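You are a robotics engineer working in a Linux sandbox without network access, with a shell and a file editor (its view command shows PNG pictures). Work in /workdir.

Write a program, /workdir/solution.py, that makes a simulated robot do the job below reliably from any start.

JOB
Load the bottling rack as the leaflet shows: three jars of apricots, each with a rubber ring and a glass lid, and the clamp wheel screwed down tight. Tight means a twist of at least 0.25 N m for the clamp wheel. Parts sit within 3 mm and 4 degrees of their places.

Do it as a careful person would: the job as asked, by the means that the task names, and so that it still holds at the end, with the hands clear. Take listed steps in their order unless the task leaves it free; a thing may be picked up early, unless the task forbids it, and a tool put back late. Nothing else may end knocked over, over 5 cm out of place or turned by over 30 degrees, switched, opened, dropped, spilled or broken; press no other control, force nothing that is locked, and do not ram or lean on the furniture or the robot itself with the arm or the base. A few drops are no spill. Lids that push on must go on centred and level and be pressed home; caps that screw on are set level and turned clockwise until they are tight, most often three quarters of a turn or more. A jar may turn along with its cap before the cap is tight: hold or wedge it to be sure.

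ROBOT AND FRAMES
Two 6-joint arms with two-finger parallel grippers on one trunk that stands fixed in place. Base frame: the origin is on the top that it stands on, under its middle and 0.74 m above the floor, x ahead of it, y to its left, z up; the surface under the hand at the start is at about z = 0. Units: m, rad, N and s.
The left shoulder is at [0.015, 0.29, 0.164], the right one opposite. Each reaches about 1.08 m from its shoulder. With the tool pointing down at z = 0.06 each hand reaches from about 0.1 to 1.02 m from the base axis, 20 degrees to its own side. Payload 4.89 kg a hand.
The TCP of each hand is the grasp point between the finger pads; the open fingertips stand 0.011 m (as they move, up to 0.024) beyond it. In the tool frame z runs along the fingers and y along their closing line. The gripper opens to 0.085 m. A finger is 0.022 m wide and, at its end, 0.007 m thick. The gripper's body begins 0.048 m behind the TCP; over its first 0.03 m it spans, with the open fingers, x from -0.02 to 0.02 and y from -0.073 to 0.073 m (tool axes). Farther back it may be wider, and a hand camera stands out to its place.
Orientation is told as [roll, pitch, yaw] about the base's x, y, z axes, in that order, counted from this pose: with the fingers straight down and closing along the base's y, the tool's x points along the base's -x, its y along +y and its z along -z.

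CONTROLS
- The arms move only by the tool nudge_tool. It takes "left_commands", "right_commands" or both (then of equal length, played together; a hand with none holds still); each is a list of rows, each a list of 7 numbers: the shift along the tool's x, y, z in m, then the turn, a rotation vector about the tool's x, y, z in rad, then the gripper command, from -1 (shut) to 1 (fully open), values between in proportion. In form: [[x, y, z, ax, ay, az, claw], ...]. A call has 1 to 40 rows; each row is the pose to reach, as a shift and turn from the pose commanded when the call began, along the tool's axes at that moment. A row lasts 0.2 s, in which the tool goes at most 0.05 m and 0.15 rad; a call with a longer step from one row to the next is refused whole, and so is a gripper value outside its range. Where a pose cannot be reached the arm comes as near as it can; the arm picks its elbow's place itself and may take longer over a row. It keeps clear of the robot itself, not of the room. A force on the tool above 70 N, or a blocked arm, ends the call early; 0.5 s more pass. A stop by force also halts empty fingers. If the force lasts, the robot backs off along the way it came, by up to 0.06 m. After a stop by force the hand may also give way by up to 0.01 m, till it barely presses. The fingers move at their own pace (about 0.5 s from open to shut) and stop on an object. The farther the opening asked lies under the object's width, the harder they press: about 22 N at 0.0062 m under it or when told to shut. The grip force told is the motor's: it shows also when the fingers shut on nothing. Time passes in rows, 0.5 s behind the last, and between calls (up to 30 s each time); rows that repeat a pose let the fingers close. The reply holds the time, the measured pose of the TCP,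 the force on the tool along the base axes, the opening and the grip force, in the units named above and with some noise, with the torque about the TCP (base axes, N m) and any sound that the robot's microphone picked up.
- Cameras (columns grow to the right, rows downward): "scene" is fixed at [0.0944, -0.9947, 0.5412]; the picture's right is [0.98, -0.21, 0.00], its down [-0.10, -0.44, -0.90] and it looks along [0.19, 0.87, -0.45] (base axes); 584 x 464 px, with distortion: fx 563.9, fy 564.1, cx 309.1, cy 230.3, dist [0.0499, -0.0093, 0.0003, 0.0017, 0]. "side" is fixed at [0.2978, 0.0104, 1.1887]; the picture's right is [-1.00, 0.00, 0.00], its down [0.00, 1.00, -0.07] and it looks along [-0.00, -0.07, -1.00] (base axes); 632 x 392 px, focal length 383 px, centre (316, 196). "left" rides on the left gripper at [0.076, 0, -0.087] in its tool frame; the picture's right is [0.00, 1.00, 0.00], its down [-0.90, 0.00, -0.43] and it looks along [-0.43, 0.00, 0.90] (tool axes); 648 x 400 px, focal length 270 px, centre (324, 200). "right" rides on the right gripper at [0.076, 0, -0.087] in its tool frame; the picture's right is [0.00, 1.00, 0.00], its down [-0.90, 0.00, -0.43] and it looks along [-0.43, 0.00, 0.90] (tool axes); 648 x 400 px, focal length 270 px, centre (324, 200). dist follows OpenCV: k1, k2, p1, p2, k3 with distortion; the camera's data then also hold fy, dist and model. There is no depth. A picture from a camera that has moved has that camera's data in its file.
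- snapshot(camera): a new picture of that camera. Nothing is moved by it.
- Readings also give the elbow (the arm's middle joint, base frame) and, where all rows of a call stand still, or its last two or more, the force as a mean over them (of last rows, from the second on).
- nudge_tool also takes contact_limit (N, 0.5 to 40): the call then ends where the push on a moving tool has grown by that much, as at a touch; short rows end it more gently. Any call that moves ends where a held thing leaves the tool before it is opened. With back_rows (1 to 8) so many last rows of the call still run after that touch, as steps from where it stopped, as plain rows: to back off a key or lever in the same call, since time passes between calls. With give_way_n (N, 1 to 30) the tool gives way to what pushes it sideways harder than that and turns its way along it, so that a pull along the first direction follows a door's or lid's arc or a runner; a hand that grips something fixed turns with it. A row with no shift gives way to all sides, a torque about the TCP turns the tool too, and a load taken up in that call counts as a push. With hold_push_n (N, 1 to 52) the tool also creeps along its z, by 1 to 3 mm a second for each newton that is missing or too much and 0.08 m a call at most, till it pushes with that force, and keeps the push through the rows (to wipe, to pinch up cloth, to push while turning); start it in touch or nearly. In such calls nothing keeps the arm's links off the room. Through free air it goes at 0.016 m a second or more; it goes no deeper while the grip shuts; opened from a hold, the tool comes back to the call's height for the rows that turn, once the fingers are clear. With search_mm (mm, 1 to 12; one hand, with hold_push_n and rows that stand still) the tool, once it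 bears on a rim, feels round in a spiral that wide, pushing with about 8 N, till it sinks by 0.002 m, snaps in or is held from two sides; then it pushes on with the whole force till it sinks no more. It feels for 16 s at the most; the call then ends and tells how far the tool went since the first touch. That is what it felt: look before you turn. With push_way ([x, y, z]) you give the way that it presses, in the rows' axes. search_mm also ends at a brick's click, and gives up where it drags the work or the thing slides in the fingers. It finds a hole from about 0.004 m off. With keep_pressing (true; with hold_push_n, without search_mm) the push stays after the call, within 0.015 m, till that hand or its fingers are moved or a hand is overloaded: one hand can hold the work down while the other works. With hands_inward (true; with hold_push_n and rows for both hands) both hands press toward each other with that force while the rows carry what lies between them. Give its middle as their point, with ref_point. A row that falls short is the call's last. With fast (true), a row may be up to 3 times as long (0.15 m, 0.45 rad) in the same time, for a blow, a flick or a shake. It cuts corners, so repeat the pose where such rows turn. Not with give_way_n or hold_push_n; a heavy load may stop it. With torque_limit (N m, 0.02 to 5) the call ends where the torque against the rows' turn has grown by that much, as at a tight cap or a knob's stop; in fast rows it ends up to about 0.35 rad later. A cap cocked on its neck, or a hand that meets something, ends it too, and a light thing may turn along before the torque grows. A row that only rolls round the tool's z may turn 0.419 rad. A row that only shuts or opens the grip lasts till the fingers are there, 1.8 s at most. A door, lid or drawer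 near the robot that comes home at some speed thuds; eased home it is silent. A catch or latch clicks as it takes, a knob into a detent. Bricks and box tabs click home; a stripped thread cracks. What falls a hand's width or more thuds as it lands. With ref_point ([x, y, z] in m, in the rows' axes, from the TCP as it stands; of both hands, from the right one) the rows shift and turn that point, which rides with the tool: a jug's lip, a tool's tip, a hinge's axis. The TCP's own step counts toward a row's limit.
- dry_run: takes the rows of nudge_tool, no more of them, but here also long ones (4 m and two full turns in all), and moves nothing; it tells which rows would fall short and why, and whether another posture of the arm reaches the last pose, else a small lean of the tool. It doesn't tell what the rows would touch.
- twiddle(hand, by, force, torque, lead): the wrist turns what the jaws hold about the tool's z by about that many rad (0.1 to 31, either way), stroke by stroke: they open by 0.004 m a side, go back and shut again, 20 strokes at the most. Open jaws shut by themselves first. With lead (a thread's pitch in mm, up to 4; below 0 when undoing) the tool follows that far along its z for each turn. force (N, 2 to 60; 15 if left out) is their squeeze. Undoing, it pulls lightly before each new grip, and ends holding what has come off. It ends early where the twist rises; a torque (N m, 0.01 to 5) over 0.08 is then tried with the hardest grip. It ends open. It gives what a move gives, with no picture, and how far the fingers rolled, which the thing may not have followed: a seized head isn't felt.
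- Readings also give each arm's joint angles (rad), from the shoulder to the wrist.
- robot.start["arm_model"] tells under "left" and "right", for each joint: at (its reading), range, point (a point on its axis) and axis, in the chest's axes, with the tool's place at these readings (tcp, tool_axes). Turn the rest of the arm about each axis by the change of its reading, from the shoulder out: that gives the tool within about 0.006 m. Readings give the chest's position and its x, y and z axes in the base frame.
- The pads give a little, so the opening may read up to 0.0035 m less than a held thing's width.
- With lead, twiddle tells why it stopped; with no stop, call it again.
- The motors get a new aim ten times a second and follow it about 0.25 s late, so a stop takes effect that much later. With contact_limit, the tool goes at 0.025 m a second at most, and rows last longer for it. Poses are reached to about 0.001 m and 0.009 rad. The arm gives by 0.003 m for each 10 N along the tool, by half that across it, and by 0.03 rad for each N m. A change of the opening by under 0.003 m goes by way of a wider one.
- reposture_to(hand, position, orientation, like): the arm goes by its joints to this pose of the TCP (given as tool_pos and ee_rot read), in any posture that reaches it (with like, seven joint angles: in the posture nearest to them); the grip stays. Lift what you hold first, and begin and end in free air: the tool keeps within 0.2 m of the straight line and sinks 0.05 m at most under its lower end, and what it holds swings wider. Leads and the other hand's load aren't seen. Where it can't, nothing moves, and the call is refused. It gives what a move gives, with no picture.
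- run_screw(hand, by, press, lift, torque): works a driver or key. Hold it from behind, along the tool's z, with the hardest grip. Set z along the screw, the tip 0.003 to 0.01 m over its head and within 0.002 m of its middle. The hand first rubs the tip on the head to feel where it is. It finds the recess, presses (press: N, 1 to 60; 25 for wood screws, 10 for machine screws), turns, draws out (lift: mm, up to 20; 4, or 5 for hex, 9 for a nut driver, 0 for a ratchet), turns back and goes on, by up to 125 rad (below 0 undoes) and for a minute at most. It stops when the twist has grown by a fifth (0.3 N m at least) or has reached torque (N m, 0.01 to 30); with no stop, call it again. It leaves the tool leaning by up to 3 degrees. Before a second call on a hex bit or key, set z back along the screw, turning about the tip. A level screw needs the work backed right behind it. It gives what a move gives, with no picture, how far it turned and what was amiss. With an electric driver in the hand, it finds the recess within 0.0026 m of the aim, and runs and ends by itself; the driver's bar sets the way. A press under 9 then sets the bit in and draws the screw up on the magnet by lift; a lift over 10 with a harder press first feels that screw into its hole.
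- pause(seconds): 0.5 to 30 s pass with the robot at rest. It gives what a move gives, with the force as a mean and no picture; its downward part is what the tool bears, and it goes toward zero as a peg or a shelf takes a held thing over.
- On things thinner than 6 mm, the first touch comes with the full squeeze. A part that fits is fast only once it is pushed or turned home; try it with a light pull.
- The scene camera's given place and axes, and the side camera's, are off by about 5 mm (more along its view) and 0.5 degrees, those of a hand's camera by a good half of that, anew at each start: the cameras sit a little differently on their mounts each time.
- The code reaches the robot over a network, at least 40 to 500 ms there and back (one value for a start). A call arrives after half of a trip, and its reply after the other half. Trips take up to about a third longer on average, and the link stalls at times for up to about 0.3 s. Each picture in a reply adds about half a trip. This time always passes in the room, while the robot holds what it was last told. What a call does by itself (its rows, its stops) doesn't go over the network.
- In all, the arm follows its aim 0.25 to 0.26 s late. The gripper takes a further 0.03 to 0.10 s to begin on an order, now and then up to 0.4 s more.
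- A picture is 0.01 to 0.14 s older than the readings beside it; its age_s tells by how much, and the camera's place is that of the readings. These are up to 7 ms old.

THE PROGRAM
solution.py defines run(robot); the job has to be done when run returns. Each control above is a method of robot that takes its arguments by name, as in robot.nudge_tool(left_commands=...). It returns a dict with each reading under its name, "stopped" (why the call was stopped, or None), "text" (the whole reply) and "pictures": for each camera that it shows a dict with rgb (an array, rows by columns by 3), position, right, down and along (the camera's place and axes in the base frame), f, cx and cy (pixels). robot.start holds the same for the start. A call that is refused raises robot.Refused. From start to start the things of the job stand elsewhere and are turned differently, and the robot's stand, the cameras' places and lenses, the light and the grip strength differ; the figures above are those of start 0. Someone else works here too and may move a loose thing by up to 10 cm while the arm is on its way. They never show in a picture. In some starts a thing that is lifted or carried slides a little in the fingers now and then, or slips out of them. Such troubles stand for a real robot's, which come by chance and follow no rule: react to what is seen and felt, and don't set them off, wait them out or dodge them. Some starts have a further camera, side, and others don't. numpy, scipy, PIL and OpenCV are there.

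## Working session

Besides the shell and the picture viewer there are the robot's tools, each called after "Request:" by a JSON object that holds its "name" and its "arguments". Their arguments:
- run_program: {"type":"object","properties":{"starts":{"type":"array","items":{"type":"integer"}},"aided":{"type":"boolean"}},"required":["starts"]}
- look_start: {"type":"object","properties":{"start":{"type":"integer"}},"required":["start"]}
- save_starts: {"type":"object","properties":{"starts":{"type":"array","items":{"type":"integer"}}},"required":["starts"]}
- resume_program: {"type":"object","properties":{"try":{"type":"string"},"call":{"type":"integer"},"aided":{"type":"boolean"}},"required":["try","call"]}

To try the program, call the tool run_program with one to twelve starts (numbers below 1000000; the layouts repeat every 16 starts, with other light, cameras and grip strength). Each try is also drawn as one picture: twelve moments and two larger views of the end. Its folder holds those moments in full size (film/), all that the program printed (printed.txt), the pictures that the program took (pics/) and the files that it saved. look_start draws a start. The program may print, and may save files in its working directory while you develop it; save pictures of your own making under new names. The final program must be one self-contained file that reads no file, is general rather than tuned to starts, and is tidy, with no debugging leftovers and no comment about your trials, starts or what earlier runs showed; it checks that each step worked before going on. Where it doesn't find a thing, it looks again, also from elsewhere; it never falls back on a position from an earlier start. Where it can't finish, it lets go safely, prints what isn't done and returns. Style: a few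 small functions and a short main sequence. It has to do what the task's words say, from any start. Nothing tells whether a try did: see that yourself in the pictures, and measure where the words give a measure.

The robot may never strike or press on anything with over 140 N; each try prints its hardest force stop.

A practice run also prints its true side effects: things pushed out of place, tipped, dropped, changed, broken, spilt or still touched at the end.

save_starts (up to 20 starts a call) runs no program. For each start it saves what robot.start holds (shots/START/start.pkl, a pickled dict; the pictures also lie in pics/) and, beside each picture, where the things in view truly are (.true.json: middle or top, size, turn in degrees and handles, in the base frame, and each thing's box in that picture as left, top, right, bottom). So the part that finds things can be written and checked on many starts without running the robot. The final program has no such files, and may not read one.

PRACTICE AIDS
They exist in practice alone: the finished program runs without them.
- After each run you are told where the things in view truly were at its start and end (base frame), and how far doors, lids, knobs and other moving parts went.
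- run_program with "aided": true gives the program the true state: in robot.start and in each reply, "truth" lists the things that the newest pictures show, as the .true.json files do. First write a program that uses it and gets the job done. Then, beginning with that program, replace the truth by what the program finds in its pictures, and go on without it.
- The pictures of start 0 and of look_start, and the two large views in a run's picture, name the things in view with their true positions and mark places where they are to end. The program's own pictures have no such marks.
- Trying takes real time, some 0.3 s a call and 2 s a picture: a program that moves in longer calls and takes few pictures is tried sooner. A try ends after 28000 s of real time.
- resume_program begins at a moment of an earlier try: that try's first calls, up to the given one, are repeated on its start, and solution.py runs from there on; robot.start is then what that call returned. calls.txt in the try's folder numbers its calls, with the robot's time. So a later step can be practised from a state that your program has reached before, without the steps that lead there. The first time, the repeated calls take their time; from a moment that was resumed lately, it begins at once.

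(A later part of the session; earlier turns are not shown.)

View /tmp/ends.png

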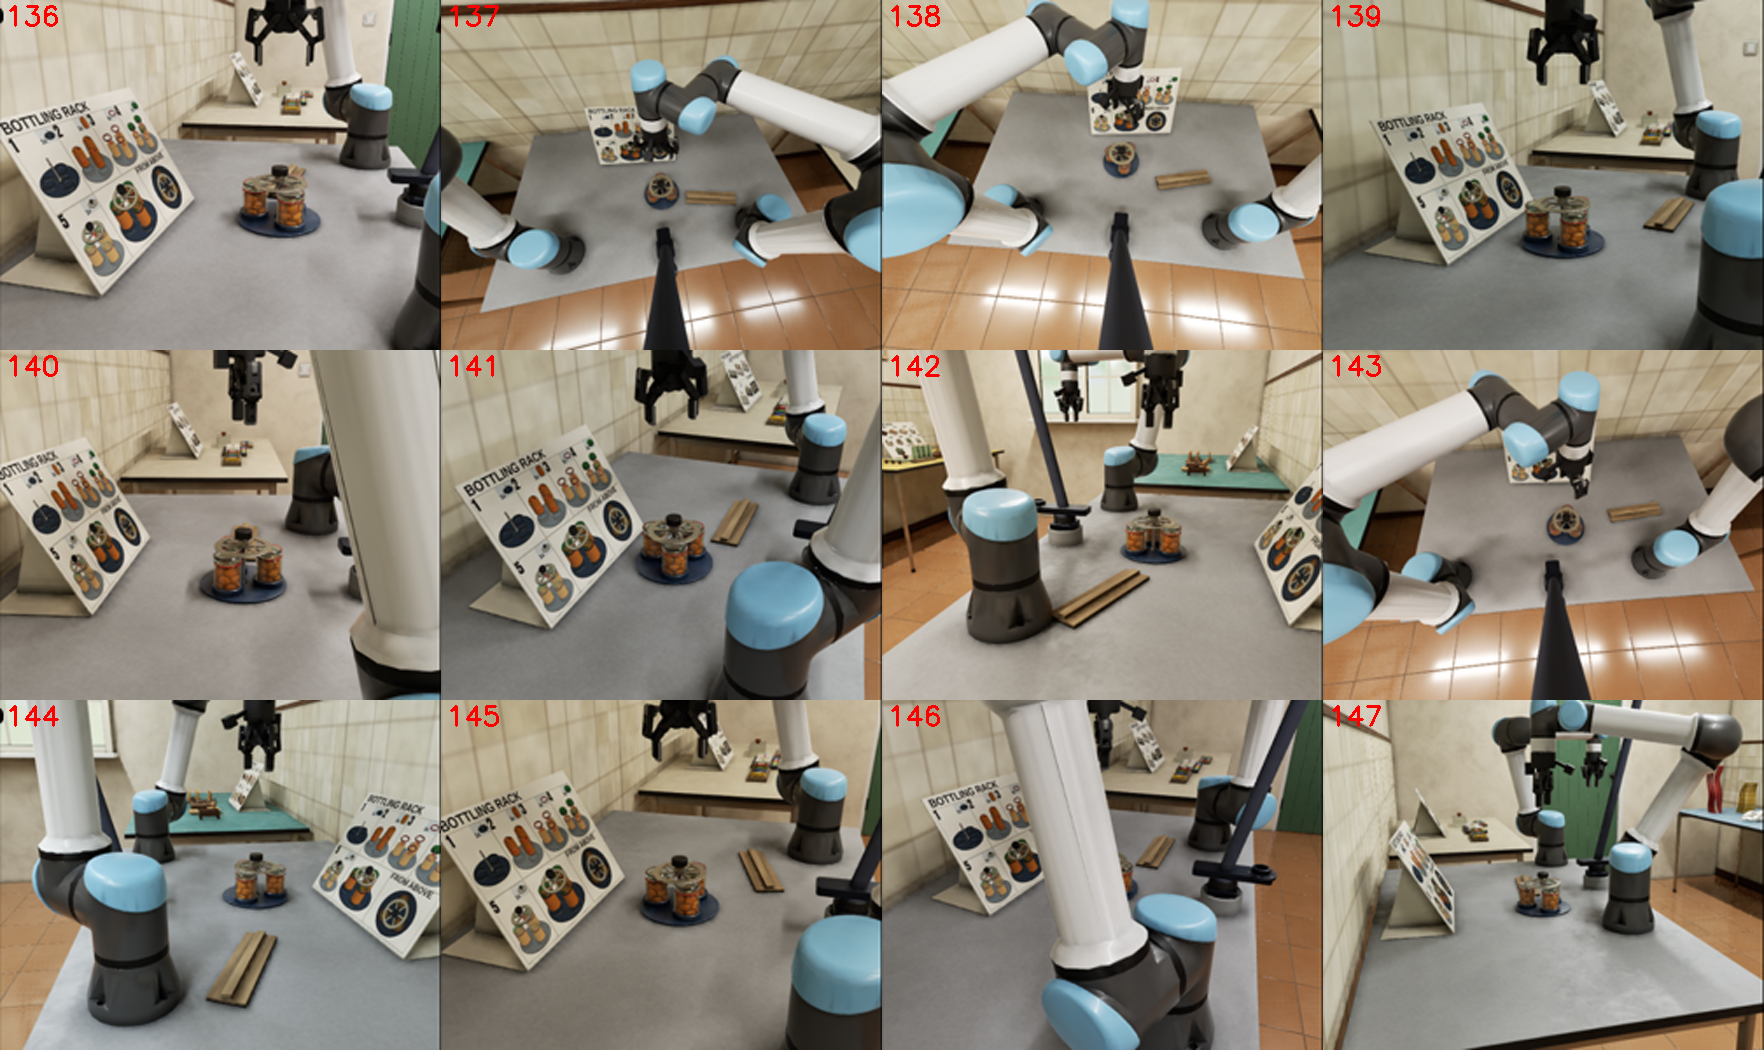

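View /tmp/o1.png

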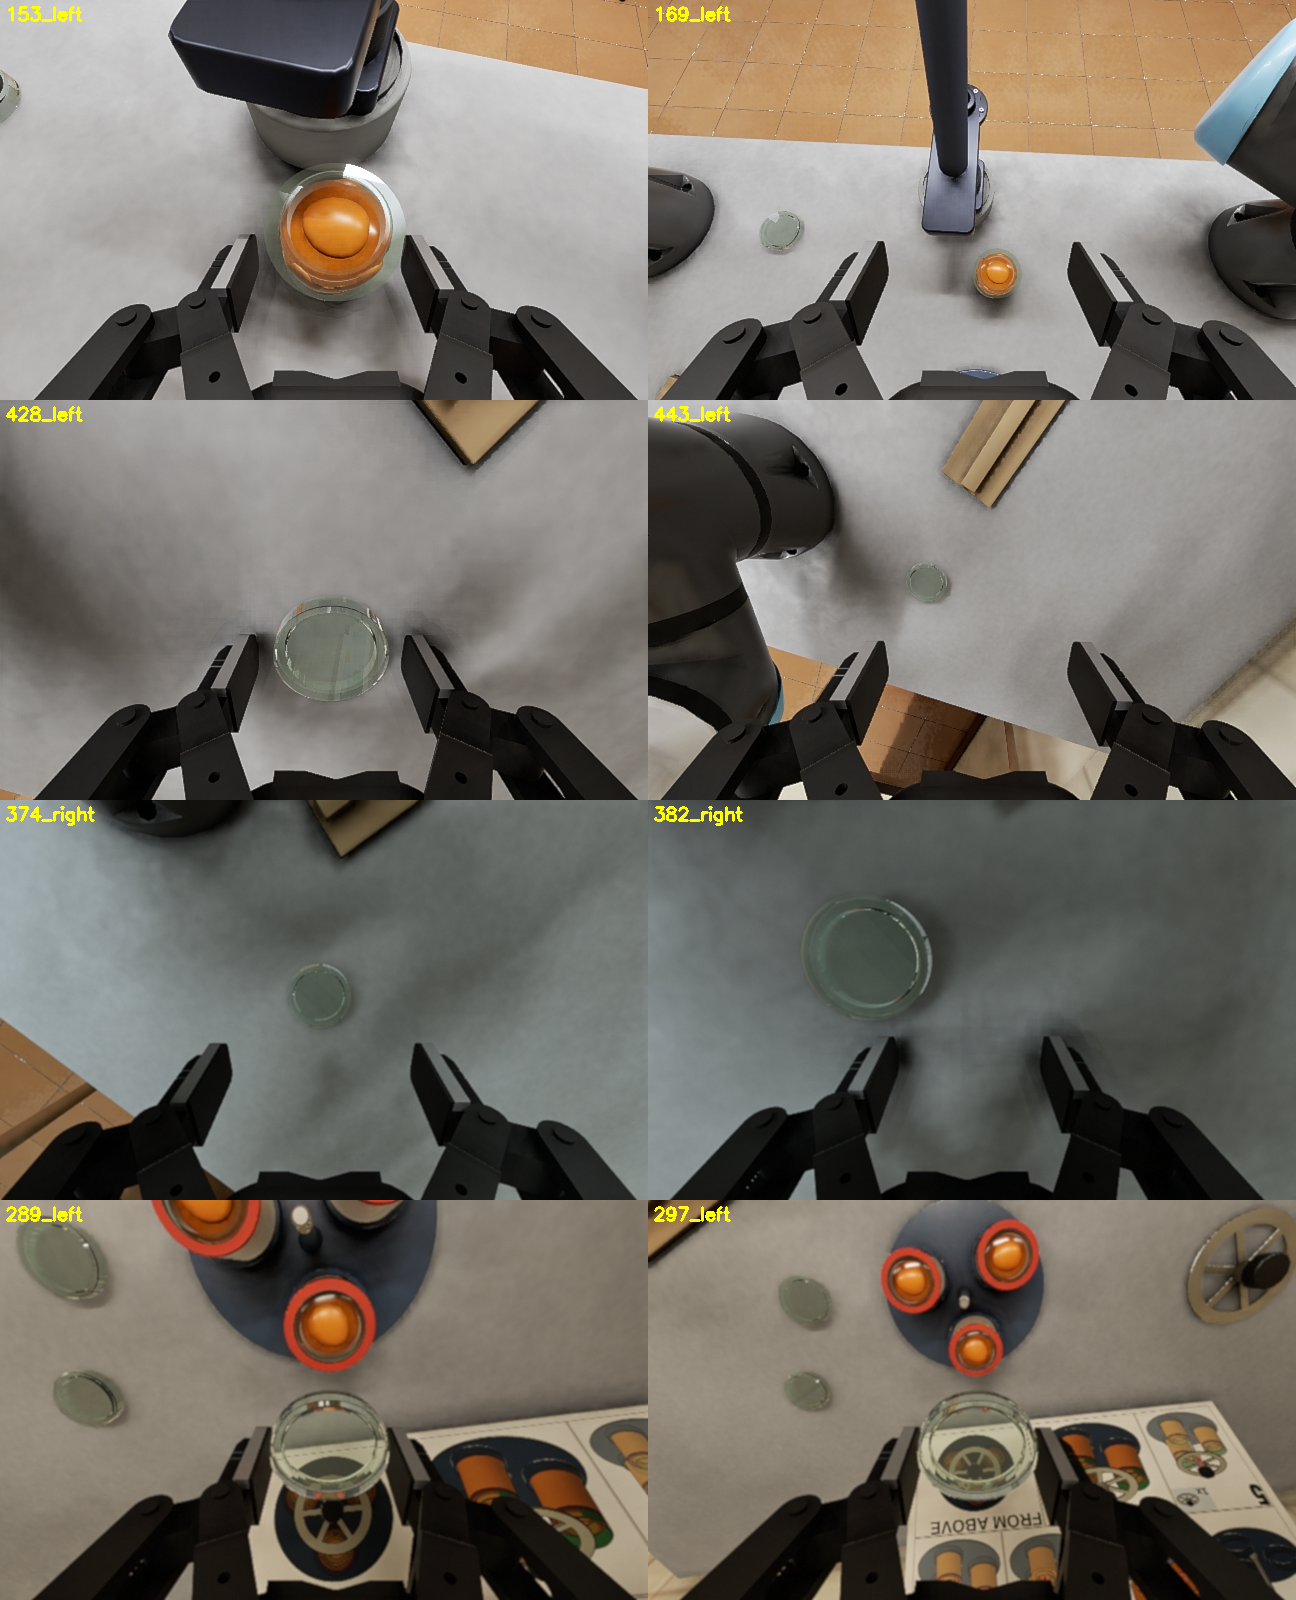

